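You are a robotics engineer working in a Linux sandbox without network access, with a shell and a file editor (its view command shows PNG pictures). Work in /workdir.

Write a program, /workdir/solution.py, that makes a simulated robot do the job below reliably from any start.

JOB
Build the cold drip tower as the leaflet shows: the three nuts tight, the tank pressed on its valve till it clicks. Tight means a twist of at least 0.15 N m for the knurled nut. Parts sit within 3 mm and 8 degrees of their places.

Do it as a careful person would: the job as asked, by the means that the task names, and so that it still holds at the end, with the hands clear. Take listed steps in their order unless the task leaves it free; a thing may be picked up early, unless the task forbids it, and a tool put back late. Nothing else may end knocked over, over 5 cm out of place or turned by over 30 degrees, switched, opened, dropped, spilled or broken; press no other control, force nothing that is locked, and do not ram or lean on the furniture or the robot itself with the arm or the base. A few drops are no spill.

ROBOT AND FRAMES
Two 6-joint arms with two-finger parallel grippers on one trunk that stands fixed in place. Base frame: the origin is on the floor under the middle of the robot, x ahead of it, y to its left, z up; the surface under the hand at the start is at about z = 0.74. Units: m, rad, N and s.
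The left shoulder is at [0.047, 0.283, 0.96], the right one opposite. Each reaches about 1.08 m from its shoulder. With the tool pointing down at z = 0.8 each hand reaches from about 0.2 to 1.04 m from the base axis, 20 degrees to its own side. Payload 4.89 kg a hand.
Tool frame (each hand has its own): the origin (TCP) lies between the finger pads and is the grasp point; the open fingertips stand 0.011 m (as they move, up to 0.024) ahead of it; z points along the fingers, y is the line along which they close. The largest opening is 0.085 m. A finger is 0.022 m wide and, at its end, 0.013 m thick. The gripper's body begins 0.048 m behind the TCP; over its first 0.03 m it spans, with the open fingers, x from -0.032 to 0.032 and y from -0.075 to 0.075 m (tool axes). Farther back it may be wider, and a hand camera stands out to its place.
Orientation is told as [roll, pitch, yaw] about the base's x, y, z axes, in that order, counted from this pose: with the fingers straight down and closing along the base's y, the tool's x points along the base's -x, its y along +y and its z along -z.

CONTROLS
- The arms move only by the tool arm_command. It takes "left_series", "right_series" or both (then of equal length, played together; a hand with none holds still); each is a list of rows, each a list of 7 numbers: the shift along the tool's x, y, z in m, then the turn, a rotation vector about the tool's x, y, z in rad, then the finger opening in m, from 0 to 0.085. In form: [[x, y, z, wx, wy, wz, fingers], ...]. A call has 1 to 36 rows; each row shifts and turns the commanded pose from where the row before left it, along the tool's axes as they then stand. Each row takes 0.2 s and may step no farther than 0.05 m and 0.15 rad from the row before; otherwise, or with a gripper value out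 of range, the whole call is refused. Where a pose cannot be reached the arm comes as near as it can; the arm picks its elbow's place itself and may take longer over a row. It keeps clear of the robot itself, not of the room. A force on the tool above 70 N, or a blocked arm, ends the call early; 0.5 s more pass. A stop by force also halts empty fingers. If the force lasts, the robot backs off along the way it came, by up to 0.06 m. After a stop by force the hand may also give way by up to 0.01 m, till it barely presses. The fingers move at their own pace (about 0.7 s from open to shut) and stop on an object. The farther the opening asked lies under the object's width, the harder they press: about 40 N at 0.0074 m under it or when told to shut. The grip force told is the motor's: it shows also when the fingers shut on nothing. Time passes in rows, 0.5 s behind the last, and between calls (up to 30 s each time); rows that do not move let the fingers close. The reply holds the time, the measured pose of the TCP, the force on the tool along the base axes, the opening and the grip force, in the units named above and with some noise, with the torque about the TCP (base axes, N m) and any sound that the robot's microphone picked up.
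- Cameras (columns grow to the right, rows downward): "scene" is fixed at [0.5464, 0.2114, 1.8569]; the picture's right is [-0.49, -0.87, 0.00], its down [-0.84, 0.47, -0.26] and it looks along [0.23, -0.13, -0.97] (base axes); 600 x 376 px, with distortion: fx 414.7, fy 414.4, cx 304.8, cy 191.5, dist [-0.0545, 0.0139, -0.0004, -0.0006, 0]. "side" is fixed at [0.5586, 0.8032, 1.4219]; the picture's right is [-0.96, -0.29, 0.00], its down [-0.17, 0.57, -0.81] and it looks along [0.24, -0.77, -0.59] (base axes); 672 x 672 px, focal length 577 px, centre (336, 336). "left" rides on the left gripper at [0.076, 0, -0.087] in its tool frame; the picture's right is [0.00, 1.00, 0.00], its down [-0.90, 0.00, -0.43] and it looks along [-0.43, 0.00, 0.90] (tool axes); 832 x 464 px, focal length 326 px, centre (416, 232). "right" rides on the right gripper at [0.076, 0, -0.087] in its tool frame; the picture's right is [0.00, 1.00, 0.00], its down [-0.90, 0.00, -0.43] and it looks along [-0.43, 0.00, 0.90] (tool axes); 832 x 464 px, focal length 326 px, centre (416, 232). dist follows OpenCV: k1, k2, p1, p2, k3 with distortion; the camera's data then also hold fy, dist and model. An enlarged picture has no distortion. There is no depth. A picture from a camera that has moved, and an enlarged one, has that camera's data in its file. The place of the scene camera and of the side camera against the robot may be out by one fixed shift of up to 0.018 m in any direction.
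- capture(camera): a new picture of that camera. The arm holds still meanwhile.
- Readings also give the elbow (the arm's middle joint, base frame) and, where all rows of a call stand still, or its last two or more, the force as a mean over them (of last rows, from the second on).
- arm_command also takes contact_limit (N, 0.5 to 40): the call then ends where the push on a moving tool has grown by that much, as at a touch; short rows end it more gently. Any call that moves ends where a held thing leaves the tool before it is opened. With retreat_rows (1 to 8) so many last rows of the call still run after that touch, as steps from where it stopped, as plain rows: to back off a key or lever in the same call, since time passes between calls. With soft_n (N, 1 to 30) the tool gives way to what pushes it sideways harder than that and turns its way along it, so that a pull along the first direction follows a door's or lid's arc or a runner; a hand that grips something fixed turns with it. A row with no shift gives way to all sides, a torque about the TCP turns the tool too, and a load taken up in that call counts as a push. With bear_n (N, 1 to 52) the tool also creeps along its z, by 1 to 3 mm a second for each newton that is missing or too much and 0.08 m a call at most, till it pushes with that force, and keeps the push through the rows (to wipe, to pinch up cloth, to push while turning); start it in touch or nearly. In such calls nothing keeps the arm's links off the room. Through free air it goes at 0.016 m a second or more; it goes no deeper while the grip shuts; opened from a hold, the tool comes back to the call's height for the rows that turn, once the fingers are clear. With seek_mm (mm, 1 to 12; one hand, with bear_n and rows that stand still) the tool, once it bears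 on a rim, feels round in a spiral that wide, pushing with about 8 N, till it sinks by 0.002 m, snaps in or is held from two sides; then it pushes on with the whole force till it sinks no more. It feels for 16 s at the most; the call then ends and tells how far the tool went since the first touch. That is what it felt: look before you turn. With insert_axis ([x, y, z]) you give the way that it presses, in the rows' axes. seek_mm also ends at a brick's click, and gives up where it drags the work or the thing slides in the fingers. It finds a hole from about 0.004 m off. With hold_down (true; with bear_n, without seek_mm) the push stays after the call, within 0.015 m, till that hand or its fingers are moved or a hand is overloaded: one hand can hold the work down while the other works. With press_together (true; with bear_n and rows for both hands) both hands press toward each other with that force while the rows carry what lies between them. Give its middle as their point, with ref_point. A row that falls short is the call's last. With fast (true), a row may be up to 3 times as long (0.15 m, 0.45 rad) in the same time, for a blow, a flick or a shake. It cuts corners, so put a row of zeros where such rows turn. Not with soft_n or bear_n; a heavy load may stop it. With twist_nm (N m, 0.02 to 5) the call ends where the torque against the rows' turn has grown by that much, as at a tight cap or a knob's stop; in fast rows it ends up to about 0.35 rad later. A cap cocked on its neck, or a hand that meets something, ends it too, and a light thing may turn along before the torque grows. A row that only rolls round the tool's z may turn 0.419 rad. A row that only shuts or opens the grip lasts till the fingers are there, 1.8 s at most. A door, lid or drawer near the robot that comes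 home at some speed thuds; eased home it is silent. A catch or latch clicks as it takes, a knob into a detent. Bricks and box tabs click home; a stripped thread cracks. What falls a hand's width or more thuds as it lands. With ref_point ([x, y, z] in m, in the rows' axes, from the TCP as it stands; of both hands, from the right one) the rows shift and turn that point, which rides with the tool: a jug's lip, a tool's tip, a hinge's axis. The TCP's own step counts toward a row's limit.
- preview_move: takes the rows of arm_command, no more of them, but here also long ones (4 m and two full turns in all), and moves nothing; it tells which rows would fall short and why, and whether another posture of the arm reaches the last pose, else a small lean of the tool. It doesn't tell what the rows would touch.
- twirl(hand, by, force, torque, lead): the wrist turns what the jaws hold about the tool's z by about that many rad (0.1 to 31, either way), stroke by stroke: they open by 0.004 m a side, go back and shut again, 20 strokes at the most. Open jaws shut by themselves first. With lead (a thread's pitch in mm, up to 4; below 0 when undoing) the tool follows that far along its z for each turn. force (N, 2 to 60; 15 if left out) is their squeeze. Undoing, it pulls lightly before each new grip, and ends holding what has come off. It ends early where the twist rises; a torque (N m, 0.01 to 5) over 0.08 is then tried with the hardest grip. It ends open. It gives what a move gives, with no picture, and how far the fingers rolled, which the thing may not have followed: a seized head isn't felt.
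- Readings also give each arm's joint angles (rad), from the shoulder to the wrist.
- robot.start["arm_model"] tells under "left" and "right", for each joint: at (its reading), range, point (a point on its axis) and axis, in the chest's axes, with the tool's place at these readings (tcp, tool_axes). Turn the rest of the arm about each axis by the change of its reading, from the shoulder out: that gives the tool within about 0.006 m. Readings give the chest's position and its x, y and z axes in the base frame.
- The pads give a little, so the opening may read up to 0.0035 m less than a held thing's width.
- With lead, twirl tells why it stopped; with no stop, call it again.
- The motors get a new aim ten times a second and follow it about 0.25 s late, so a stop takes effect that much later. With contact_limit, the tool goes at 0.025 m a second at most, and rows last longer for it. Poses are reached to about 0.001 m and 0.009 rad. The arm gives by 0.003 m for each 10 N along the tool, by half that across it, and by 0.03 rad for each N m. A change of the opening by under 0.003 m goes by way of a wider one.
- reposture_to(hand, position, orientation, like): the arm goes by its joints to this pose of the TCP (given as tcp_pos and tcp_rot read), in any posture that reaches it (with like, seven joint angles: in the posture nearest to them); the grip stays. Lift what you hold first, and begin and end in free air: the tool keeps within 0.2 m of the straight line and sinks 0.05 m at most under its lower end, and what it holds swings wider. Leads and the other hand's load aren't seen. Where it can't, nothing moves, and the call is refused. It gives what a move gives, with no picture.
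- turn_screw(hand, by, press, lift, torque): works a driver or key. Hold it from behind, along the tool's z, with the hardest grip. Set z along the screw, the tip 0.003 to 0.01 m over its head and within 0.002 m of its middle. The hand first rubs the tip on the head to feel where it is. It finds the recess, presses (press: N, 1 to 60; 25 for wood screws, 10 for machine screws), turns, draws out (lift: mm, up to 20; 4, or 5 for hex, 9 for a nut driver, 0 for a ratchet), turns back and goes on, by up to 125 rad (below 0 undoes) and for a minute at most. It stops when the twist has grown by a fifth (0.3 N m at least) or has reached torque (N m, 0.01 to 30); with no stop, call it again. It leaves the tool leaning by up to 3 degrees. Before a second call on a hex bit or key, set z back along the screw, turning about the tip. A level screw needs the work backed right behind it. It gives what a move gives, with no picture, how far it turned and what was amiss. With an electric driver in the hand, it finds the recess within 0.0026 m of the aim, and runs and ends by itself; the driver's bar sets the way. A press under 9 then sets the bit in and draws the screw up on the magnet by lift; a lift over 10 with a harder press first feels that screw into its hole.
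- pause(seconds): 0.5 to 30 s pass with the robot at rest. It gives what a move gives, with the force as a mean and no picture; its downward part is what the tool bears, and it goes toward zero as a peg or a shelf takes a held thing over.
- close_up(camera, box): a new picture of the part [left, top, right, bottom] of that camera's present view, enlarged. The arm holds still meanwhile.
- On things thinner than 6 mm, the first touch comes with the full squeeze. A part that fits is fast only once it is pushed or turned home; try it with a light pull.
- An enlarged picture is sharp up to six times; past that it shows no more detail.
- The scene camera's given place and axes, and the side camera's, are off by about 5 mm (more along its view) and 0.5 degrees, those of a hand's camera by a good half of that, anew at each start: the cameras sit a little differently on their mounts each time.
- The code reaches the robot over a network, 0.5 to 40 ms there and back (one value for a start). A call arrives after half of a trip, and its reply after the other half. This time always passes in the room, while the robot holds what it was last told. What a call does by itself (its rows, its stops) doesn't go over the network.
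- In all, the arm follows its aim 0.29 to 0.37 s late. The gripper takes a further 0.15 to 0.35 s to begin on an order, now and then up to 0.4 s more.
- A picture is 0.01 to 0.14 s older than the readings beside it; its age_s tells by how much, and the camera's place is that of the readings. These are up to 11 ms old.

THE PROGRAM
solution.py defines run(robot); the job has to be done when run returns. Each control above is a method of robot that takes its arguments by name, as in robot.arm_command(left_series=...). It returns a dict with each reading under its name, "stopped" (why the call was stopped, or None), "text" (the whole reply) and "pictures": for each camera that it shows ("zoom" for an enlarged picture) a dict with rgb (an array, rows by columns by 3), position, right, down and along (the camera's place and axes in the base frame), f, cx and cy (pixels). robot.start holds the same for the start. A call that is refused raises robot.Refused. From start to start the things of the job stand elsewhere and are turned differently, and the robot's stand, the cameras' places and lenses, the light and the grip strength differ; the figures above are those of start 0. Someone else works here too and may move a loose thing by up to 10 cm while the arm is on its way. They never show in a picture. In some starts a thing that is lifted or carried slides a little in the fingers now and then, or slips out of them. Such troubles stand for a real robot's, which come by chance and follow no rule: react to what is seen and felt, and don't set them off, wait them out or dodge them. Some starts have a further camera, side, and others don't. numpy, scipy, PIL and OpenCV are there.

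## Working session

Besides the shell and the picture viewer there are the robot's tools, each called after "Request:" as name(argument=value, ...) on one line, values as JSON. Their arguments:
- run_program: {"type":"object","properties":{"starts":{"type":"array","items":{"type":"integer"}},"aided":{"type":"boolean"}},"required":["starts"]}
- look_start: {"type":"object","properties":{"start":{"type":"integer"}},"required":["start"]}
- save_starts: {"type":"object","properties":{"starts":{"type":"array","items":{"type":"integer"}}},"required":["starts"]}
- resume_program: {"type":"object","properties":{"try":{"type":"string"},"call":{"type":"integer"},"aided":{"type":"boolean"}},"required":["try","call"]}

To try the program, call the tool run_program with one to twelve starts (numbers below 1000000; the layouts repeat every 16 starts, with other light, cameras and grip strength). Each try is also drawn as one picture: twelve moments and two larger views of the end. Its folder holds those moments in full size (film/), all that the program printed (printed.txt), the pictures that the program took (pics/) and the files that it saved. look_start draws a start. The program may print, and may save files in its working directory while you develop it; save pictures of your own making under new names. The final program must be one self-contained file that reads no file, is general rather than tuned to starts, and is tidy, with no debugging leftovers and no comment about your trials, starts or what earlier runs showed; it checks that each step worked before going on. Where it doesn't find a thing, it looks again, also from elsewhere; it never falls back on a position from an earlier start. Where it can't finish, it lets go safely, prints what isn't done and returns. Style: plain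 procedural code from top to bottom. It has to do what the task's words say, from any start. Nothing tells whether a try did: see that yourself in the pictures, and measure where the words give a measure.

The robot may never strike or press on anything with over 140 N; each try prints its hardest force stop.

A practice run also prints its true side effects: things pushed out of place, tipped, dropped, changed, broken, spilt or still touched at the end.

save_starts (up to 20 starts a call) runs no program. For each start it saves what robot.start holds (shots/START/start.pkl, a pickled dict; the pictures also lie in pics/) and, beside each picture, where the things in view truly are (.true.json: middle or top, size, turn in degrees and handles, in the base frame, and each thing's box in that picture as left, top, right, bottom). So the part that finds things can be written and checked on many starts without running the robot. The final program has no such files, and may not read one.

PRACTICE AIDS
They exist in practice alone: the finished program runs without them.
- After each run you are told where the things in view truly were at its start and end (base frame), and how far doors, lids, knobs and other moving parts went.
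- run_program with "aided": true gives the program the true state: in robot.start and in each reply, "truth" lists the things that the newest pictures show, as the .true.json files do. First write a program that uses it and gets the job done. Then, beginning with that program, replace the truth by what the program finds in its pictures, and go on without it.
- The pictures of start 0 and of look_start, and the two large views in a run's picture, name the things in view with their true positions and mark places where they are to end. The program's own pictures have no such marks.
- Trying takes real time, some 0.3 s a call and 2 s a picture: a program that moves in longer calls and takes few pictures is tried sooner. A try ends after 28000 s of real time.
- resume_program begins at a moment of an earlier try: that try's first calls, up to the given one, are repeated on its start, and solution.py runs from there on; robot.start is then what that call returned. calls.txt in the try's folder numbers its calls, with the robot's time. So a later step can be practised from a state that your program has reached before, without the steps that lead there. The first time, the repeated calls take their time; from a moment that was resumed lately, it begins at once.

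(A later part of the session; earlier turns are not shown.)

```bash
cd /workdir/dev; cat p2_fit.py dbg.py x1.py x3.py t36.py lg.sh
```

```text
# ---------------------------------------------------------------- fitting a shape to the edges in pictures

PROFILE = np.linspace(-1, 1, 61)


def on_mount(pose, error):
    """A camera's pose, corrected for how it sits on its mount."""
    return chain(pose, (error[:3], turn(error[3:])))


def project(picture, points):
    local = placed(inverse(picture['camera']), points)
    pixels = local[..., :2] / np.maximum(local[..., 2:], 1e-3) * picture['f'] + [picture['cx'] - 0.5, picture['cy'] - 0.5]
    return pixels.astype(np.float32)


def in_view(picture, points, blockers):
    height, width = picture['image'].shape[:2]
    pixels = project(picture, points)
    seen = ((pixels > 4) & (pixels < [width - 5, height - 5])).all(1)
    for shape, pose in blockers:
        if seen.any():
            seen[seen] = ~hidden(points[seen], picture['camera'][0], shape, pose)
    return seen


def sample(image, pixels):
    return cv2.remap(image, pixels[..., 0], pixels[..., 1], cv2.INTER_LINEAR, borderMode=cv2.BORDER_REPLICATE)


def visible_edges(picture, shape, pose, others):
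    """The shape's edge points that this picture shows, with their tangents, in the shape's frame."""
    eye = picture['camera'][0]
    points, tangents = model_edges(shape, placed(inverse(pose), eye))
    seen = in_view(picture, placed(pose, points), [(shape, pose)] + list(others) + picture['hands'])
    seen &= np.linalg.norm(np.cross(unit(placed(pose, points) - eye), tangents @ pose[1].T), axis=1) > 0.2
    return points[seen], tangents[seen]


def edge_profiles(picture, edges, pose, span):
    """For each edge point: its place, its normal across the view, and the edge strength along that normal."""
    points, tangents = placed(pose, edges[0]), edges[1] @ pose[1].T
    rays = points - picture['camera'][0]
    normals = unit(np.cross(rays, tangents))
    pixel = np.linalg.norm(rays, axis=1).mean() / picture['f']
    centre = project(picture, points)
    across = (project(picture, points + normals * MM) - centre)[:, None] / MM
    along = unit(project(picture, points + tangents * MM) - centre)[:, None]
    line = centre[:, None] + across * (PROFILE * span).astype(np.float32)[:, None]
    half = across * np.float32(max(0.8 * pixel, span / 40))
    stride = np.float32(np.clip(0.5 * MM / pixel, 0.8, 2))
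    one, two = (sum(sample(picture['image'], line + sign * half + along * (k * stride)) for k in (-1, 0, 1)) / 3 + 10
                for sign in (1, -1))
    change = (one - two) / ndimage.uniform_filter1d(one + two, 1 + 2 * int(200 * pixel / span), axis=1)
    grey = change.mean(2)
    strength = np.sqrt(grey ** 2 + 4 * ((change - grey[..., None]) ** 2).sum(2))
    return points, normals, strength / (strength + 0.06)


def edge_offsets(strength, span, width):
    """The offset of the best edge near each model point, and how much it counts."""
    peak = (strength[:, 1:-1] >= strength[:, :-2]) & (strength[:, 1:-1] > strength[:, 2:])
    worth = peak * np.maximum(strength[:, 1:-1] - 0.2, 0) * np.exp(-0.5 * (PROFILE[1:-1] * span / width) ** 2)
    best, rows = worth.argmax(1) + 1, np.arange(len(strength))
    before, at, after = (strength[rows, best + k] for k in (-1, 0, 1))
    part = np.clip(0.5 * (before - after) / np.minimum(before - 2 * at + after, -1e-6), -1, 1)
    return (PROFILE[best] + part * (PROFILE[1] - PROFILE[0])) * span, worth.max(1)


def pixel_size(picture, point):
    return np.linalg.norm(point - picture['camera'][0]) / picture['f']


def fit(pictures, shape, pose, spread, others=(), axes=EYE, pivot=None):
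    """Moves a shape onto its edges in the pictures.

    spread gives how far it may be off: three shifts and three turns along the given axes, the turns about the pivot.
    The result holds the pose, the share of the edge points that found an edge (quality), and the edges found (marks).
    """
    random = np.random.default_rng(0)
    pivot = pose[0] if pivot is None else pivot
    spread = np.asarray(spread, float)
    basis = (np.kron(np.eye(2), axes) * spread)[:, spread > 0]
    state = np.zeros(basis.shape[1])

    def moved():
        step = basis @ state
        return pivot + step[:3] + turn(step[3:]) @ (pose[0] - pivot), turn(step[3:]) @ pose[1]

    def measure(span):
        parts = [edge_profiles(picture, edges, moved(), span) for picture, edges in views]
        points, normals, strength = (np.concatenate(column) for column in zip(*parts))
        return points, normals, np.hstack([normals, np.cross(points - pivot - basis[:3] @ state, normals)]) @ basis, strength

    def find_views():
        found = [(picture, visible_edges(picture, shape, moved(), others)) for picture in pictures]
        return [view for view in found if len(view[1][0]) > 8]

    views = find_views()
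    if not views:
        return SimpleNamespace(pose=pose, quality=0.0, marks=[])
    fine = max(1.5 * np.mean([pixel_size(picture, pose[0]) for picture, _ in views]), 0.3 * MM)
    doubt, scale = np.percentile(np.linalg.norm(measure(fine)[2], axis=1), 90), 1.0
    while doubt * scale > 0.7 * fine:
        span = 2.5 * doubt * scale + 2 * fine
        _, _, slopes, strength = measure(span)
        strength = strength - ndimage.uniform_filter1d(strength, 21, axis=1)
        rows = np.arange(0, len(slopes), 1 + len(slopes) // 500)[:, None]
        slopes = (slopes[rows[:, 0]] * 30 / span).astype(np.float32)
        trials = random.normal(size=(500 * min(len(state) - 1, 3) + 300, len(state))) * scale
        trials[0] = 0
        for blur in (2.5, 1.8, 1.2, 0.8):
            smooth = ndimage.gaussian_filter1d(strength, blur, axis=1)
            index = np.clip((slopes @ trials.T.astype(np.float32) + 30.5).astype(np.int32), 0, 60)
            score = smooth[rows, index].mean(0) - 0.002 * ((state + trials) ** 2).sum(1)
            elite = trials[np.argsort(-score)[:20]]
            trials = np.vstack([elite, np.repeat(elite, 15, 0) + random.normal(size=(300, len(state))) * scale * blur / 10])
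        state = state + elite[0]
        scale *= 0.35
    views = find_views() or views
    for width in (1.5 * fine, fine, 0.7 * fine, 0.7 * fine):
        points, normals, slopes, strength = measure(3 * fine)
        offsets, weights = edge_offsets(strength, 3 * fine, width)
        weighted = slopes.T * weights / fine ** 2
        state = state + np.linalg.solve(weighted @ slopes + np.eye(len(state)), weighted @ offsets - state)
    marks, first = [], 0
    for picture, (own_points, tangents) in views:
        part, camera = slice(first, first + len(tangents)), inverse(picture['camera'])
        planes = unit(np.cross(placed(camera, points[part] + normals[part] * offsets[part, None]), tangents @ (camera[1] @ moved()[1]).T))
        marks.append((picture, own_points, planes, weights[part]))
        first += len(tangents)
    return SimpleNamespace(pose=moved(), quality=((weights > 0.05) & (np.abs(offsets) < 0.7 * fine)).mean(), marks=marks)


def adjust(fits, spreads, mount_spread):
    """Makes the fits of several things agree in all pictures, by small moves of the things and of both cameras' mounts.

    The fits get their new poses. Returns each mount's correction.
    """
    spread = np.concatenate([mount_spread, mount_spread] + list(spreads)) + 1e-7
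    state = np.zeros(len(spread))
    for loose in (30, 10, 4, 2, 1, 1):
        matrix, vector = np.diag(spread ** -2.0), -state / spread ** 2
        for k, found in enumerate(fits):
            step = state[12 + 6 * k:18 + 6 * k]
            for picture, own_points, planes, weights in found.marks:
                first = 6 * (picture['hand'] == 'right')
                camera = on_mount(picture['camera'], state[first:first + 6])
                arms = own_points @ (turn(step[3:]) @ found.pose[1]).T
                local, normals = placed(inverse(camera), arms + found.pose[0] + step[:3]), planes @ camera[1].T
                slopes = np.hstack([-planes, -np.cross(local, planes), normals, np.cross(arms, normals)])
                errors, pixel = (local * planes).sum(1), pixel_size(picture, found.pose[0])
                trust = weights / (1 + (errors / (loose * pixel)) ** 2) / (1 + weights.sum() / 30) / (pixel ** 2 / 4 + (0.15 * MM) ** 2)
                index = np.r_[first:first + 6, 12 + 6 * k:18 + 6 * k]
                matrix[np.ix_(index, index)] += slopes.T * trust @ slopes
                vector[index] -= slopes.T @ (trust * errors)
        state += np.linalg.solve(matrix, vector)
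    for found, step in zip(fits, state[12:].reshape(-1, 6)):
        found.pose = found.pose[0] + step[:3], turn(step[3:]) @ found.pose[1]
    return {'left': state[:6], 'right': state[6:12]}




import pickle, time, os, traceback
JOB = [None]
START = int(os.getcwd().split('start')[-1]) if 'start' in os.getcwd() else 0
NAMES={'tower base':'base','coffee carafe':'carafe','filter cup':'cup','filter sieve':'sieve','shower plate':'plate','drip valve':'valve','tank lid':'lid','knurled nut':'nut'}
def log(*a):
    with open('log.txt','a') as f: print('%4.0f'%(JOB[0].reply.get('time_s',0) if JOB[0] else 0),*a,file=f)
def mm(v,n=1): return '['+' '.join('%.*f'%(n,x*1000) for x in np.ravel(v))+']'
def ps(p): return '-' if p is None else '%s y%.1f l%.1f'%(mm(p[0]),np.degrees(yaw_of(p)),np.degrees(lean_of(p)))
def extra(r):
    return [l[:150] for l in r['text'].split('\n') if l and not l.startswith(('left_','right_','chest','time_s','left joints','right joints'))]
def brief(job,h,tag=''):
    st=job.reply
    log('   ',tag,h[0],mm(st[h+'_tcp_pos']),'F',st[h+'_wrist_force'],'T',st[h+'_wrist_torque'],'gap',st[h+'_finger_gap'],st[h+'_finger_force'],extra(st))
def truth(job,thing):
    ts=[t for t in TRUTH if NAMES.get(t['name'],t['name'])==thing.name]
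    if not ts or thing.pose is None: return ''
    t=min(ts,key=lambda t:np.linalg.norm(np.array(t['centre'])-thing.pose[0]-0.03*UP)); yaw=np.radians(t['yaw'])
    p=np.array([t['centre'][0],t['centre'][1],t['foot_top_z'][0]])-turn(UP*yaw)@[0,{'base':15.5,'dark deck':17.1,'pale deck':17.1}.get(thing.name,0)*MM,0]
    return 'TRUE%s y%.0f l%.0f'%(mm(p-thing.pose[0]),t['yaw'],t['tilt']) if np.linalg.norm(p-thing.pose[0])<0.03 else ''
def wrapf(name,after,before=None):
    f=globals()[name]
    def g(*a,**k):
        m=before(*a,**k) if before else None
        r=f(*a,**k); after(r,m,*a,**k); return r
    globals()[name]=g
Q=[]
wrapf('refit',lambda r,m,job,pics,thing,*a:Q.append('%s%.0f'%(thing.name[0],r.quality*100)))
wrapf('fit_held',lambda r,m,job,pics,thing:Q.append('H%.0f'%(r.quality*100)))
def _find(r,m,job,pics,thing,*a,**k): del Q[m:]; Q.append('%s%.0f'%(thing.name[0],r.quality*100))
wrapf('find',_find,lambda *a,**k:len(Q))
def qs():
    s=' '.join(Q); Q.clear(); return s
def _take(r,m,job,hand,reply,resync=False):
    JOB[0]=job
    e=[l for l in extra(reply) if ('heard' in l or 'left the tool' in l or 'short by' in l or ('stopped' in l and 'contact' not in l and 'as was asked' not in l))]
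    if 'fingers rolled' in reply['text'] or ('as was asked' in reply['text'] and job.things[11].hand): brief(job,hand,'TW')
    elif e: log('    !',hand,e)
wrapf('take_reply',_take)
def _survey(r,m,job):
    log('SURVEY',qs(),'cpu %.0f'%time.process_time(),mm(job.mount['left']),mm(job.mount['right']))
    pickle.dump(dict(things=[(t.name,t.pose) for t in job.things],mount=job.mount,white=job.white,on_table=job.on_table,table_room=job.table_room,tray_room=job.tray_room,rims=job.rims),open('survey.pkl','wb'))
wrapf('survey',_survey)
wrapf('choose_site',lambda r,m,job,steps:log('SITE',ps(r[0]),[t.name for t in r[1]],'cpu %.0f'%time.process_time()))
wrapf('move',lambda r,m,job,thing,place:log('  =>',r,thing.name,ps(thing.pose),'seat',mm(thing.pose[0]-seat_of(place)[0])),lambda job,thing,place:log('== MOVE',thing.name,ps(thing.pose),'to',ps(seat_of(place))))
wrapf('hover_over',lambda r,m,job,thing,hand,o:log('  hover',r,qs(),'d',mm(thing.pose[0]-m[0]),'l%.1f'%np.degrees(lean_of(thing.pose)),truth(job,thing)),lambda job,thing,hand,o:thing.pose)
wrapf('pick_up',lambda r,m,job,thing,hand,o:log('  pick',r,hand,'tilt %.0f w%.0f'%(np.degrees(lean_of((0,-(m[1]@o.pose[1])))),o.width*1000),qs(),'gap',job.reply[hand+'_finger_gap'],job.reply[hand+'_finger_force']),lambda job,thing,hand,o:thing.pose)
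wrapf('travel',lambda r,m,job,hand,goal,**k:r or log('    ! travel failed',hand,mm(goal[0]),job.reply.get('stopped')))
wrapf('watch',lambda r,m,*a,**k:r or log('    ! watch failed'))
wrapf('look_again',lambda r,m,job,thing:log('  look_again',thing.name,qs(),ps(thing.pose)))
PICS=[]
TRUTH=[]
DIS=[]
def _pic(r,m,job,hand,reply):
    TRUTH[:]=reply.get('truth',[])
wrapf('picture_of',_pic)
wrapf('look',lambda r,m,*a,**k:PICS.append(r))
NREC=[0]
def _measure(r,m,job,thing,place,hands):
    NREC[0]+=1; tgt=target_for(thing,place)
    log('  meas%d'%NREC[0],r,qs(),'moved',mm(thing.pose[0]-m[0][0]),'seat moved',mm(tgt[0]-m[1][0]),'off',mm(thing.pose[0]-tgt[0]),'y%.1f l%.1f'%(np.degrees(wrap(yaw_of(thing.pose)-yaw_of(tgt))),np.degrees(lean_of(thing.pose))),truth(job,thing))
    pickle.dump(dict(pics=[dict(p,image=cv2.imencode('.jpg',p['image'].round().astype(np.uint8),[1,95])[1]) for p in PICS[-len(hands):]],index=[t is thing for t in job.things].index(True),before=m[2],things=[(t.name,t.pose,t.hand) for t in job.things]),open('rec%03d.pkl'%NREC[0],'wb')); PICS.clear()
wrapf('measure',_measure,lambda job,thing,place,hands:(thing.pose,seat_of(place),[t.pose for t in job.things]))
wrapf('lower',lambda r,m,job,thing,place:log('  lower',mm(thing.pose[0]-seat_of(place)[0]),'from',mm(m),'F',job.reply.get((thing.hand or 'left')+'_wrist_force'),'stop' if job.reply['stopped'] else 'free'),lambda job,thing,place:thing.pose[0]-seat_of(place)[0])
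_run=run
def run(robot):
    try: _run(robot)
    except Exception: log(traceback.format_exc()); print('EXCEPTION')
    log('END cpu %.0f'%time.process_time())
class Counter:
    def __init__(s,robot): s.r=robot; s.n=0; s.start=robot.start; s.Refused=robot.Refused; s.last=0
    def __getattr__(s,name):
        def f(**k):
            s.n+=1; r=getattr(s.r,name)(**k)
            if name not in ('capture','close_up'): s.last=s.n
            return r
        return f
_run2=run
def run(robot): _run2(Counter(robot))
def dump_state(job,tag):
    d={k:v for k,v in vars(job).items() if k not in ('robot','reply')}
    pickle.dump(d,open('state%04d.pkl'%job.robot.last,'wb')); log('  STATE',job.robot.last,tag)
wrapf('move',lambda r,m,*a:None,lambda job,thing,place:dump_state(job,thing.name))


def yaws(job):
    tr=job.robot.capture(camera='scene').get('truth',[])+job.robot.capture(camera=HAND[0]).get('truth',[])
    return ' '.join(sorted({'%s:%.0f'%(t['name'][0]+t['name'].split()[-1][0],t['yaw']) for t in tr if any(k in t['name'] for k in ('leg','nut')) and abs(t['centre'][1]-LEG[0][1])<0.02 and abs(t['centre'][0]-LEG[0][0])<0.02}))
LEG=[0]; HAND=['left']
def _t0(job,nut,deck): LEG[0]=nut.pose[0]; log('== TIGHTEN')
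wrapf('tighten',lambda r,m,job,*a:log('  => tight',yaws(job)),_t0)
def ease_back(job,nut,hand):
    HAND[0]=hand; a=yaws(job)
    grip(job, hand, nut.width - 0.011); b=yaws(job); t0=job.reply[hand+'_wrist_torque'][2]
    straight(job, hand, chain(job.aim[hand], upright(0, 0, 0, -0.1)), 0.003, rest=3); c=yaws(job); t1=job.reply[hand+'_wrist_torque'][2]
    grip(job, hand, nut.width + 0.01)
    log('  EASE',a,'| grip',b,t0,'| back',c,t1,'| open',yaws(job))
wrapf('press_home',lambda r,m,job,t,p:log('  clicked',job.clicked))


# stress test of the recovery: the fingers are opened on purpose in mid carry
RNG=np.random.default_rng(START)
DROPS={'nut':[0,1,1],'valve':[1]} if START%2 else {'carafe':[1],'nut':[0,0,1]}
SEENP=[]
_follow=follow
ARMED=[None]
def follow(job,hand,poses,rest=0,**k):
    if ARMED[0] is not None and ARMED[0].hand==hand and len(poses)>5 and not k:
        thing=ARMED[0]; ARMED[0]=None
        n=max(2,int(len(poses)*RNG.uniform(0.25,0.9))); gap=job.gap[hand]
        _follow(job,hand,poses[:n]); log('  DROP',thing.name,ps(thing.pose))
        grip(job,hand,thing.width+0.012); grip(job,hand,gap); holds(job,thing)
        return 'dropped'
    return _follow(job,hand,poses,rest,**k)
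def _arm(job,thing,place):
    if place.supports and not any(t is thing for t in SEENP):
        SEENP.append(thing); l=DROPS.get(thing.name,[])
        if l and l.pop(0): ARMED[0]=thing
wrapf('bring_over',lambda r,m,*a:ARMED.__setitem__(0,None),_arm)
from tools import *
import re,collections
rows=collections.defaultdict(list)
for d in sorted(sum([glob.glob('/workdir/runs/%s_*'%n) for n in sys.argv[1:]],[])):
    run=os.path.basename(d); L=open(d+'/log.txt').read().split('== MOVE ')[1:]
    for blk in L:
        name=blk.split(' [')[0]; ms=re.findall(r'meas(\d+)',blk); n=len(re.findall('  lower',blk))
        if len(ms)<2 or not n: continue
        r=pickle.load(open(f'{d}/rec{int(ms[1]):03d}.pkl','rb'))
        p=r['things'][r['index']][1][0]
        if len(r['pics'])<2: 
            if p[2]>0.77: rows[name].append((0,n,run))
            continue
        a,b=[unit((q['camera'][0]-p)*[1,1,0]) for q in r['pics']]
        rows[name].append((np.degrees(np.arcsin(min(1,np.linalg.norm(np.cross(a,b))))),n,run))
for k,v in rows.items():
    az=np.array([x[0] for x in v]); print('%-10s n=%d az pct'%(k,len(v)),np.percentile(az,[0,10,25,50,75]).round(),'retries:',' '.join('%.0f:%d'%x[:2] for x in v if x[1]>1))
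#!/bin/bash
# lg.sh run [from-pattern] [lines]
f=/workdir/runs/$1/log.txt
sed 's/ True / /; s/\[-0\.0/[0.0/g; s/ -0\.0/ 0.0/g; s/stopped in row [0-9]* ([a-z]* hand): //; s/; the commanded pose[^"]*//; s/the force on the tool changed by as much as was asked/contact/' $f | grep -A${3:-400} -m1 "${2:-SURVEY}" | cut -c1-${4:-200}
```

```bash
cd /workdir/dev; cp -r /workdir/dev /workdir/bak6; ls /workdir/runs | tail -30; python3 t36.py 032 034 035; ./lg.sh 035_start235 "MOVE nut" 70 190
```

```text
031_start197
031_start204
031_start205
032_start209
032_start211
032_start212
032_start213
032_start215
032_start216
032_start218
032_start220
032_start221
032_start222
033_start209
034_start224
034_start225
034_start226
034_start227
034_start228
034_start229
034_start230
034_start231
035_start232
035_start233
035_start234
035_start235
035_start236
035_start237
035_start238
035_start239
carafe     n=22 az pct [53. 72. 81. 83. 84.] retries: 
dark leg   n=66 az pct [52. 53. 55. 66. 78.] retries: 
dark deck  n=22 az pct [24. 59. 71. 73. 74.] retries: 
cup        n=22 az pct [42. 44. 48. 58. 59.] retries: 
sieve      n=22 az pct [21. 21. 24. 29. 37.] retries: 
plate      n=25 az pct [19. 21. 22. 27. 34.] retries: 21:8 21:8 23:8 22:8
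pale leg   n=63 az pct [67. 69. 70. 82. 86.] retries: 69:2
pale deck  n=21 az pct [80. 80. 81. 81. 85.] retries: 
nut        n=55 az pct [ 6. 21. 23. 33. 45.] retries: 43:2 35:2 22:5 26:2 22:8 23:8
valve      n=15 az pct [19. 29. 32. 33. 35.] retries: 
tank       n=15 az pct [73. 77. 82. 84. 84.] retries: 
lid        n=15 az pct [18. 27. 35. 37. 42.] retries: 
 683 == MOVE nut [935.8 211.0 739.2] y-0.3 l3.6 to [792.2 53.7 971.3] y90.6 l0.0
 692   hover n87 n92 d [-1.7 -0.2 0.0] l0.1 
 705   pick left tilt 0 w24  gap 0.022 31.2
 713   meas39 H91 p92 p94 moved [-0.7 0.1 0.9] seat moved [0.4 0.4 0.4] off [-3.0 -0.3 20.4] y0.0 l1.7 
 721   meas40 H96 p91 p93 moved [-0.1 0.0 -0.4] seat moved [1.0 0.3 -1.3] off [-1.4 0.1 8.6] y0.0 l0.7 
 729   lower [-0.2 -0.3 6.5] from [-0.2 -0.3 7.9] F [0.2, 0.3, 1.0] stop
 730   meas41 H94 p92 p77 p97 moved [0.0 0.1 0.0] seat moved [0.8 0.0 0.4] off [-1.9 0.5 10.2] y0.0 l0.2 
 734   meas42 H93 p90 p69 p87 moved [0.0 0.0 0.1] seat moved [0.1 0.1 0.0] off [0.1 -0.4 7.2] y0.0 l0.6 
 738   lower [-0.4 -0.3 6.5] from [0.2 -0.2 7.9] F [-0.5, 0.0, 1.0] stop
 739   meas43 H92 p90 p85 moved [-0.4 -0.3 0.2] seat moved [-1.2 -0.2 0.5] off [0.7 0.7 11.5] y0.0 l0.1 
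 744   meas44 H91 p89 p90 moved [0.2 0.5 -0.3] seat moved [0.3 0.2 -0.6] off [-0.4 1.5 8.1] y0.0 l0.2 
 754   lower [0.4 1.1 6.3] from [0.6 1.0 7.7] F [-0.7, -0.6, 0.8] stop
 755   meas45 H96 p90 p91 moved [0.0 -0.2 0.1] seat moved [-0.2 -0.1 0.5] off [1.7 0.1 10.2] y0.0 l0.4 
 757   meas46 H95 p94 p87 moved [0.1 0.1 -0.3] seat moved [0.5 0.1 -0.4] off [0.4 -1.1 8.1] y0.0 l0.1 
 763   lower [1.0 -1.3 6.1] from [0.3 -0.9 8.4] F [0.2, 0.7, 1.0] stop
 764   meas47 H96 p85 p84 moved [0.4 0.0 0.1] seat moved [-0.4 -0.1 0.4] off [1.7 0.1 10.5] y0.0 l0.0 
 768   meas48 H93 p92 p93 moved [-0.6 0.0 0.1] seat moved [1.4 0.4 -0.4] off [-3.2 -0.3 7.9] y0.0 l0.2 
 779   lower [-0.3 0.3 6.3] from [-1.3 -0.7 6.6] F [0.1, -0.1, 1.1] stop
 780   meas49 H90 p94 p84 moved [-0.2 0.0 0.0] seat moved [-0.2 -0.1 -0.2] off [-0.1 0.3 11.4] y0.0 l0.1 
 785   meas50 H90 p87 p95 moved [0.0 -0.1 0.1] seat moved [-0.1 0.0 0.2] off [1.0 0.4 6.5] y0.0 l0.1 
 791   lower [0.3 0.5 6.4] from [0.8 0.5 7.3] F [0.7, 0.0, 0.3] stop
 792   meas51 H94 p85 p86 moved [0.6 0.0 0.0] seat moved [-1.3 -0.4 0.3] off [2.3 0.7 10.5] y0.0 l0.3 
 798   meas52 H93 p92 p87 moved [-0.2 0.1 0.1] seat moved [0.4 0.3 -1.0] off [-1.4 -1.8 8.6] y0.0 l0.4 
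 802   lower [-0.1 -1.4 7.2] from [-0.3 -1.5 7.9] F [0.0, 0.2, 1.2] stop
 803   meas53 H98 p79 p79 p94 moved [-0.2 0.0 0.0] seat moved [1.3 0.1 0.4] off [-1.6 -1.6 11.0] y0.0 l0.3 
 811   meas54 H90 p95 p80 moved [0.0 0.0 -0.1] seat moved [-0.4 -0.1 -0.6] off [-0.6 1.2 8.4] y0.0 l0.4 
 816   lower [-1.3 2.3 7.0] from [-1.2 1.6 7.1] F [0.5, 0.4, 0.5] stop
 817   meas55 H89 p88 p85 moved [0.4 0.2 -0.1] seat moved [0.4 0.1 0.5] off [-1.6 2.2 10.7] y0.0 l0.5 
 817   => False nut [793.4 56.8 980.9] y-14.4 l0.5 seat [-1.6 2.2 10.7]
 817   STATE 575 nut
 817 == MOVE nut [793.4 56.8 980.9] y-14.4 l0.5 to [724.0 -160.0 745.0] y-14.4 l0.0
 820   => False nut [793.4 56.8 980.9] y-14.4 l0.5 seat [69.4 216.8 235.9]
 820   STATE 578 nut
 820 == MOVE nut [793.4 56.8 980.9] y-14.4 l0.5 to [748.0 -220.0 745.0] y-14.4 l0.0
 820   => False nut [793.4 56.8 980.9] y-14.4 l0.5 seat [45.4 276.8 235.9]
 820   STATE 578 nut
 820 == MOVE nut [793.4 56.8 980.9] y-14.4 l0.5 to [676.0 -196.0 745.0] y-14.4 l0.0
 820   => False nut [793.4 56.8 980.9] y-14.4 l0.5 seat [117.4 252.8 235.9]
 820   STATE 578 nut
 820 == MOVE nut [793.4 56.8 980.9] y-14.4 l0.5 to [724.0 -460.0 740.0] y-14.4 l0.0
 820   => False nut [793.4 56.8 980.9] y-14.4 l0.5 seat [69.4 516.8 240.9]
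 820   STATE 578 nut
 820 == MOVE nut [793.4 56.8 980.9] y-14.4 l0.5 to [784.0 -160.0 745.0] y-14.4 l0.0
 820   => False nut [793.4 56.8 980.9] y-14.4 l0.5 seat [9.4 216.8 235.9]
 820   STATE 578 nut
 820 == MOVE nut [793.4 56.8 980.9] y-14.4 l0.5 to [676.0 -124.0 745.0] y-14.4 l0.0
 820   => False nut [793.4 56.8 980.9] y-14.4 l0.5 seat [117.4 180.8 235.9]
 820   STATE 578 nut
 820 == MOVE nut [793.4 56.8 980.9] y-14.4 l0.5 to [808.0 344.0 745.0] y-14.4 l0.0
 825     ! left ['the held thing left the tool
 825     ! travel failed left [807.5 343.9 785.1] the held thing left the tool
 864   look_again nut n89 n85 n83 n86 [791.7 328.9 744.1] y0.0 l1.5
 870   hover n86 n90 d [-0.5 -0.5 0.0] l0.0 
 881   pick left tilt 0 w24  gap 0.0218 31.4
 882   meas56 H95 moved [0.0 -0.2 0.5] seat moved [0.0 0.0 0.0] off [-0.3 1.3 16.1] y0.0 l2.2 
 892   lower [0.4 0.9 -0.3] from [0.4 -0.6 2.6] F [0.5, 0.2, -0.3] stop
 895   meas57 n94 moved [0.5 -0.3 -1.6] seat moved [0.0 0.0 0.0] off [0.5 -0.3 -1.6] y0.0 l1.9 
 895   => nut [808.5 343.7 743.4] y0.5 l1.9 seat [0.5 -0.3 -1.6]
 895   STATE 621 nut
 895 == MOVE nut [808.5 343.7 743.4] y0.5 l1.9 to [795.0 54.6 970.3] y90.4 l0.0
 897   hover n80 n93 d [-0.5 -0.1 0.0] l2.6 
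 908   pick left tilt 3 w24  gap 0.022 36.3
 915   meas58 H93 p85 p82 moved [-0.3 0.2 0.9] seat moved [-2.4 -0.5 0.7] off [2.6 -0.5 18.9] y0.0 l1.1 
 921   meas59 H95 p86 p81 moved [-0.6 0.2 0.4] seat moved [0.2 0.2 -0.8] off [-0.3 0.3 8.1] y0.0 l0.1 
 931   lower [0.6 -0.6 6.7] from [-0.2 -0.5 7.4] F [-0.3, 0.4, 1.0] stop
 932   meas60 H95 p86 p80 moved [0.0 0.0 -0.3] seat moved [1.2 0.2 0.3] off [-0.9 -0.8 11.3] y0.0 l0.2 
 938   meas61 H95 p85 p100 moved [0.6 0.3 -0.2] seat moved [0.3 0.0 -0.3] off [1.0 0.4 7.6] y0.0 l0.4 
 943   lower [0.1 -0.3 6.2] from [0.1 -0.3 8.2] F [-0.6, 0.2, 0.1] stop
 944   meas62 H98 p78 p79 p93 moved [0.2 -0.3 0.0] seat moved [1.1 0.1 -0.2] off [-1.0 0.2 11.6] y0.0 l0.3 
 948   meas63 H96 p85 p96 moved [-0.4 0.1 0.2] seat moved [0.1 0.0 -0.2] off [-0.6 1.1 8.3] y0.0 l0.4 
 956   lower [0.5 1.3 6.7] from [0.4 1.3 7.4] F [-0.2, 0.6, -0.6] stop
```

```bash
cd /workdir/dev; cat t35.py; cat tools.py; ./lg.sh 035_start235 "MOVE pale leg" 45 190; ls /workdir/runs/035_start235 | head -30
```

```text
from tools import *
def mm(v,n=1): return '['+' '.join('%.*f'%(n,x*1000) for x in np.ravel(v))+']'
run=sys.argv[1]; ims=[]
for k in map(int,sys.argv[2:]):
    r=rec(run,k); th=r['thing']; job=r['job']
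    leg=min([t for t in job.things if t.name=='pale leg'],key=lambda t:np.linalg.norm(t.pose[0][:2]-th.pose[0][:2]))
    print(k,mm(th.pose[0]),mm(leg.pose[0]),np.degrees(lean_of(leg.pose)),[mm(p['camera'][0]-th.pose[0],0) for p in r['pics']])
    for p in r['pics']:
        im=draw(p,[(th.shape,th.pose),(leg.shape,leg.pose)],blockers_of(job,[th,leg]),up=3)
        ims.append(crop(im,p,th.pose[0],200,3))
sheet(ims,4)
import sys,json,glob,pickle,os
from PIL import Image
for f in sorted(glob.glob('/workdir/dev/p[0-8]*_*.py')): exec(open(f).read())
def loadpic(png,mount=None,hand=None):
    d=json.load(open(png[:-4]+'.json')); rgb=np.array(Image.open(png).convert('RGB'))
    R=Rotation.from_matrix(np.array([d['right'],d['down'],d['along']]).T).as_matrix()
    return dict(pose=(np.array(d['position']),R),camera=on_mount((np.array(d['position']),R),np.zeros(6) if mount is None else mount),f=d['f'],cx=d['cx'],cy=d['cy'],mount=np.zeros(6) if mount is None else mount,rgb=rgb,image=cv2.GaussianBlur(rgb.astype(np.float32),(0,0),0.7),hands=[(hand_shape(OPEN),chain((np.array(d['position']),R),inverse(CAMERA)))],hand=hand or ('left' if 'left' in png else 'right'))
def draw(pic,items,others=(),up=1):
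    im=(255*(pic['rgb']/255.)**0.7).astype(np.uint8)
    im=cv2.resize(im,None,fx=up,fy=up,interpolation=cv2.INTER_CUBIC)
    for k,(shape,pose) in enumerate(items):
        pts=visible_edges(pic,shape,pose,list(others)+[it for j,it in enumerate(items) if j!=k])[0]
        if len(pts)==0: continue
        for u,v in (project(pic,placed(pose,pts))+0.5)*up-0.5:
            cv2.circle(im,(int(u*16),int(v*16)),14,[(0,255,255),(255,0,255),(0,255,0)][k%3],-1,cv2.LINE_AA,4)
    return im
def crop(im,pic,P,half,up=1):
    u,v=(project(pic,np.array([P]))[0]*up).astype(int)
    big=np.pad(im,((half,half),(half,half),(0,0)))
    u=np.clip(u,0,im.shape[1]); v=np.clip(v,0,im.shape[0])
    return big[v:v+2*half,u:u+2*half][::-1,::-1]
def sheet(ims,cols,out='/workdir/pics/m1.png'):
    h=max(i.shape[0] for i in ims); w=max(i.shape[1] for i in ims)
    W=np.zeros((h*((len(ims)+cols-1)//cols),w*cols,3),np.uint8)
    for k,i in enumerate(ims): W[(k//cols)*h:(k//cols)*h+i.shape[0],(k%cols)*w:(k%cols)*w+i.shape[1]]=i
    Image.fromarray(W).save(out)
NAMES={'tower base':'base','coffee carafe':'carafe','filter cup':'cup','filter sieve':'sieve','shower plate':'plate','drip valve':'valve','tank lid':'lid','knurled nut':'nut'}
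def true_pose(t):
    n=NAMES.get(t['name'],t['name']); yaw=np.radians(t['yaw'])
    off={'base':15.5,'dark deck':17.1,'pale deck':17.1}.get(n,0)*MM
    p=np.array([t['centre'][0],t['centre'][1],t['foot_top_z'][0]])-turn(UP*yaw)@[0,off,0]
    return n,(p,turn(UP*yaw))
def truths(s):
    seen={}
    for f in sorted(glob.glob(f'/workdir/shots/{s%16}/pics/*.true.json')):
        for t in json.load(open(f))['things']: seen[(t['name'],tuple(t['centre']))]=t
    return [true_pose(t) for t in seen.values()]
def refine_shape(name,groups,params,iters=4):
    """groups: list of (pics,pose); params: list of lists of (prism,field) that change together"""
    shape=[list(p) for p in SHAPES[name]]; poses=[g[1] for g in groups]
    for it in range(iters):
        A=[];b=[];w=[]; n=len(params); G=len(groups)
        for gi,(pics,_) in enumerate(groups):
            pose=poses[gi]
            for pic in pics:
                eye=pic['camera'][0]; le=placed(inverse(pose),eye)
                pts,tan=model_edges(shape,le); own=np.concatenate([[k]*len(model_edges([p],le)[0]) for k,p in enumerate(shape)])
                seen=in_view(pic,placed(pose,pts),[(shape,pose)]+pic['hands'])
                if seen.sum()<5: continue
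                pts,tan,own=pts[seen],tan[seen],own[seen]
                width=[0.9,0.6,0.35,0.25,0.25,0.25][it]*MM
                P,N,S=edge_profiles(pic,(pts,tan),pose,3*width); off,wt=edge_offsets(S,3*width,width)
                J=np.zeros((len(P),n+4*G)); Nl=N@pose[1]
                for k,grp in enumerate(params):
                    for (pi,fld) in grp:
                        m=own==pi; pr=shape[pi]
                        if fld=='r':
                            flat=np.abs(tan[:,2])<0.5
                            out=np.where(flat[:,None],np.cross(tan,UP),unit((pts-[pr[1],pr[2],0])*[1,1,0]))
                            J[m,k]+=(out*Nl).sum(1)[m]
                        elif fld in('z0','z1'):
                            z=pr[6 if fld=='z0' else 7]; J[m&(np.abs(pts[:,2]-z)<1e-6),k]+=Nl[m&(np.abs(pts[:,2]-z)<1e-6),2]
                        elif fld=='x': J[m,k]+=Nl[m,0]*np.sign(pr[1])
                        elif fld=='y': J[m,k]+=Nl[m,1]
                J[:,n+4*gi:n+4*gi+3]=N; J[:,n+4*gi+3]=np.cross(P-pose[0],N)[:,2]
                A.append(J); b.append(off); w.append(wt)
        A=np.vstack(A); b=np.concatenate(b); w=np.concatenate(w)
        reg=np.diag([0.3]*n+[0.01,0.01,0.3,1e-5]*G)
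        d=np.linalg.solve((A.T*w)@A+reg,(A.T*w)@b)
        for k,grp in enumerate(params):
            for pi,fld in grp:
                pr=shape[pi]
                if fld=='r': pr[3]+=d[k];pr[4]+=d[k];pr[5]=max(pr[5]+d[k],0.0002) if pr[5]>0.001 else pr[5]
                elif fld=='x': pr[1]+=d[k]*np.sign(pr[1])
                else: pr[{'y':2,'z0':6,'z1':7}[fld]]+=d[k]
        for gi in range(G):
            e=d[n+4*gi:n+4*gi+4]; poses[gi]=(poses[gi][0]+e[:3],turn(UP*e[3])@poses[gi][1])
    print(name,'pose',np.round(poses[0][0],4))
    for p in shape: print('   ',p[0],np.round(np.array(p[1:])*1000,2))
    return shape,poses

def loadrec(run,k):
    r=pickle.load(open(f'/workdir/runs/{run}/rec{k:02d}.pkl','rb'))
    for p in r['pics']: p['rgb']=p['image']; p['image']=p['image'].astype(np.float32)
    return r
def show(p): return (255*(p['rgb']/255.)**0.7).astype(np.uint8)[::-1,::-1]
def runpic(run,name):
    V=pickle.load(open(f'/workdir/runs/{run}/survey.pkl','rb')); f=f'/workdir/runs/{run}/pics/{name}.png'
    d=json.load(open(f[:-4]+'.json')); hand=('left' if 'left' in name else 'right') if 'zoom' not in name else None
    return V,f
def drawq(pic,found,up=1):
    im=cv2.resize((255*(np.clip(pic['image'],0,255)/255.)**0.7).astype(np.uint8),None,fx=up,fy=up,interpolation=cv2.INTER_CUBIC)
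    for f in found:
        for p,own,planes,w in f.marks:
            if p['image'] is not pic['image']: continue
            P=placed(f.pose,own); e=np.abs((placed(inverse(p['camera']),P)*planes).sum(1)); fine=max(1.5*pixel_size(p,f.pose[0]),0.3*MM)
            for (u,v),good in zip((project(pic,P)+0.5)*up-0.5,(w>0.05)&(e<0.7*fine)): cv2.circle(im,(int(u*16),int(v*16)),20,(0,255,0) if good else (255,0,0),-1,cv2.LINE_AA,4)
    return im[::-1,::-1]
def rec(run,k):
    r=pickle.load(open(f'/workdir/runs/{run}/rec{k:03d}.pkl','rb'))
    for p in r['pics']: p['rgb']=cv2.imdecode(p['image'],1); p['image']=p['rgb'].astype(np.float32)
    r['job']=SimpleNamespace(things=[SimpleNamespace(name=n,shape=SHAPES[n],pose=p,hand=h) for n,p,h in r['things']]); r['thing']=r['job'].things[r['index']]
    return r
def state(run,tag,nth=0):
    n=[int(l.split()[2]) for l in open(f'/workdir/runs/{run}/log.txt') if 'STATE' in l and l.strip().endswith(tag)][nth]
    job=SimpleNamespace(**pickle.load(open(f'/workdir/runs/{run}/state{n:04d}.pkl','rb')))
    job.reply={h+'_finger_gap':job.gap[h] for h in SIDE}
    return job
 475 == MOVE pale leg [866.7 -85.1 746.1] y90.0 l0.0 to [792.3 54.6 869.7] y90.1 l0.0
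 482   hover p97 p97 d [-1.4 -1.3 0.0] l0.1 TRUE[0.8 1.3 -1.1] y-90 l0
 499   pick right tilt 15 w20  gap 0.02 34.2
 505   meas27 H98 d93 d94 moved [0.1 1.3 -1.0] seat moved [-0.7 -0.2 0.4] off [-0.3 5.8 29.0] y-1.1 l1.3 TRUE[0.7 -0.1 -0.1] y-90 l1
 514   meas28 H98 d95 d89 moved [0.2 -0.5 -0.3] seat moved [0.1 -0.2 0.1] off [0.1 0.2 15.7] y-0.2 l0.4 TRUE[0.2 0.6 0.1] y-89 l0
 523   lower [0.6 -0.1 -0.6] from [0.3 -0.4 16.4] F [-0.2, -0.5, 7.7] free
 528   meas29 p96 d92 d0 d0 moved [0.2 -0.3 -0.6] seat moved [0.1 -0.4 -0.1] off [0.1 0.0 -0.4] y0.2 l0.1 TRUE[0.1 0.2 0.4] y-89 l0
 528   => pale leg [791.9 53.8 869.6] y90.5 l0.1 seat [0.1 0.0 -0.4]
 528   STATE 332 pale leg
 528 == MOVE pale leg [866.8 -165.1 746.4] y90.0 l0.0 to [715.7 106.9 869.5] y90.2 l0.0
 534   hover p98 p98 d [-1.1 -0.5 0.0] l0.3 TRUE[0.2 0.6 -1.4] y-90 l0
 547   pick right tilt 0 w20  gap 0.0196 34.6
 557   meas30 H94 d94 d92 moved [0.5 0.5 -1.3] seat moved [-0.4 0.6 1.2] off [-0.6 -1.7 21.4] y-0.1 l0.8 TRUE[1.3 0.2 -0.1] y-90 l1
 562   meas31 H93 d93 d91 moved [-0.4 -0.3 0.2] seat moved [0.0 0.0 -0.1] off [-0.8 -0.2 16.0] y-0.2 l0.3 TRUE[0.5 0.7 -0.6] y-90 l0
 574   lower [0.4 0.7 -0.5] from [0.6 -0.3 16.3] F [-0.7, -0.6, 9.9] free
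 579   meas32 p95 d90 d100 moved [0.0 0.5 -0.6] seat moved [0.1 0.3 -0.1] off [-0.1 0.2 -0.5] y-0.1 l0.0 TRUE[0.7 0.1 0.0] y-90 l0
 579   => pale leg [715.3 107.9 870.0] y90.2 l0.0 seat [-0.1 0.2 -0.5]
 579   STATE 365 pale leg
 579 == MOVE pale leg [866.6 -245.2 746.1] y90.0 l0.0 to [714.4 2.7 870.6] y90.2 l0.0
 586   hover p96 p96 d [-0.8 -0.2 0.0] l0.3 TRUE[0.2 0.3 -1.1] y-90 l0
 600   pick right tilt 0 w20  gap 0.0196 34.6
 607   meas33 H95 d95 d92 moved [0.2 -0.3 -1.3] seat moved [0.3 0.8 -0.5] off [-0.1 -0.2 21.2] y0.5 l0.8 TRUE[0.4 0.7 -0.3] y-90 l1
 612   meas34 H90 d91 d88 moved [0.3 0.0 0.2] seat moved [-0.2 0.1 0.2] off [0.7 0.1 15.5] y-0.2 l0.1 TRUE[-0.2 0.3 0.1] y-90 l0
 625   lower [-0.5 -0.2 -0.7] from [-0.4 0.6 17.1] F [0.2, -0.6, 1.4] stop
 629   meas35 p95 d95 d93 moved [0.3 -0.1 -0.5] seat moved [0.3 0.2 -0.2] off [0.0 -0.3 -0.3] y-0.1 l0.1 TRUE[0.2 -0.5 0.1] y-90 l0
 629   => pale leg [714.8 3.5 869.9] y90.2 l0.1 seat [0.0 -0.3 -0.3]
 629   STATE 399 pale deck
 629 == MOVE pale deck [708.5 429.9 761.7] y-89.9 l0.6 to [735.3 55.1 954.7] y-90.6 l0.0
 635   hover p98 p98 d [-3.0 -0.7 0.0] l0.2 TRUE[2.4 0.8 -0.7] y-90 l0
 650   pick left tilt 45 w62  gap 0.0603 30.1
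 660   meas36 H77 d100 p94 p94 p95 moved [0.9 -0.1 -1.1] seat moved [0.4 -0.3 -0.5] off [-1.0 0.0 37.6] y2.0 l0.3 TRUE[-0.8 0.9 0.3] y-89 l0
 667   meas37 H80 d96 p95 p99 p98 moved [-0.2 -0.2 -0.1] seat moved [0.0 0.0 0.0] off [0.3 -0.5 24.0] y-0.0 l0.1 TRUE[-0.1 1.1 0.8] y-91 l0
 679   lower [0.0 0.5 0.2] from [-0.3 0.3 24.5] F [0.2, 0.4, 1.1] stop
 683   meas38 p70 d97 p90 p90 p93 moved [-0.2 0.8 0.2] seat moved [-0.1 -0.1 0.1] off [-0.1 1.0 0.0] y-0.3 l0.2 TRUE[-0.6 0.7 0.7] y-91 l0
 683   => pale deck [735.5 55.6 954.3] y-90.9 l0.2 seat [-0.1 1.0 0.0]
 683   STATE 435 nut
 683 == MOVE nut [935.8 211.0 739.2] y-0.3 l3.6 to [792.2 53.7 971.3] y90.6 l0.0
 692   hover n87 n92 d [-1.7 -0.2 0.0] l0.1 
 705   pick left tilt 0 w24  gap 0.022 31.2
 713   meas39 H91 p92 p94 moved [-0.7 0.1 0.9] seat moved [0.4 0.4 0.4] off [-3.0 -0.3 20.4] y0.0 l1.7 
 721   meas40 H96 p91 p93 moved [-0.1 0.0 -0.4] seat moved [1.0 0.3 -1.3] off [-1.4 0.1 8.6] y0.0 l0.7 
 729   lower [-0.2 -0.3 6.5] from [-0.2 -0.3 7.9] F [0.2, 0.3, 1.0] stop
 730   meas41 H94 p92 p77 p97 moved [0.0 0.1 0.0] seat moved [0.8 0.0 0.4] off [-1.9 0.5 10.2] y0.0 l0.2 
 734   meas42 H93 p90 p69 p87 moved [0.0 0.0 0.1] seat moved [0.1 0.1 0.0] off [0.1 -0.4 7.2] y0.0 l0.6 
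 738   lower [-0.4 -0.3 6.5] from [0.2 -0.2 7.9] F [-0.5, 0.0, 1.0] stop
 739   meas43 H92 p90 p85 moved [-0.4 -0.3 0.2] seat moved [-1.2 -0.2 0.5] off [0.7 0.7 11.5] y0.0 l0.1 
calls.txt
film
film.png
log.txt
pics
printed.txt
rec001.pkl
rec002.pkl
rec003.pkl
rec004.pkl
rec005.pkl
rec006.pkl
rec007.pkl
rec008.pkl
rec009.pkl
rec010.pkl
rec011.pkl
rec012.pkl
rec013.pkl
rec014.pkl
rec015.pkl
rec016.pkl
rec017.pkl
rec018.pkl
rec019.pkl
rec020.pkl
rec021.pkl
rec022.pkl
rec023.pkl
rec024.pkl
```

```bash
cd /workdir/dev; python3 t35.py 035_start235 39 40 42 44
```

```text
39 [789.6 53.7 992.1] [793.0 53.8 869.7] 0.2820623665849175 ['[-71 21 109]', '[-309 -33 117]']
40 [792.1 54.5 979.0] [794.0 54.1 868.4] 0.2595019698666936 ['[-74 21 108]', '[-311 -34 130]']
42 [794.5 54.0 977.9] [794.9 54.3 868.7] 0.23938370905546996 ['[-75 22 107]', '[-314 -34 132]']
44 [793.2 55.9 978.7] [794.1 54.3 868.6] 0.31824746417403116 ['[-75 21 107]', '[-312 -36 131]']
```

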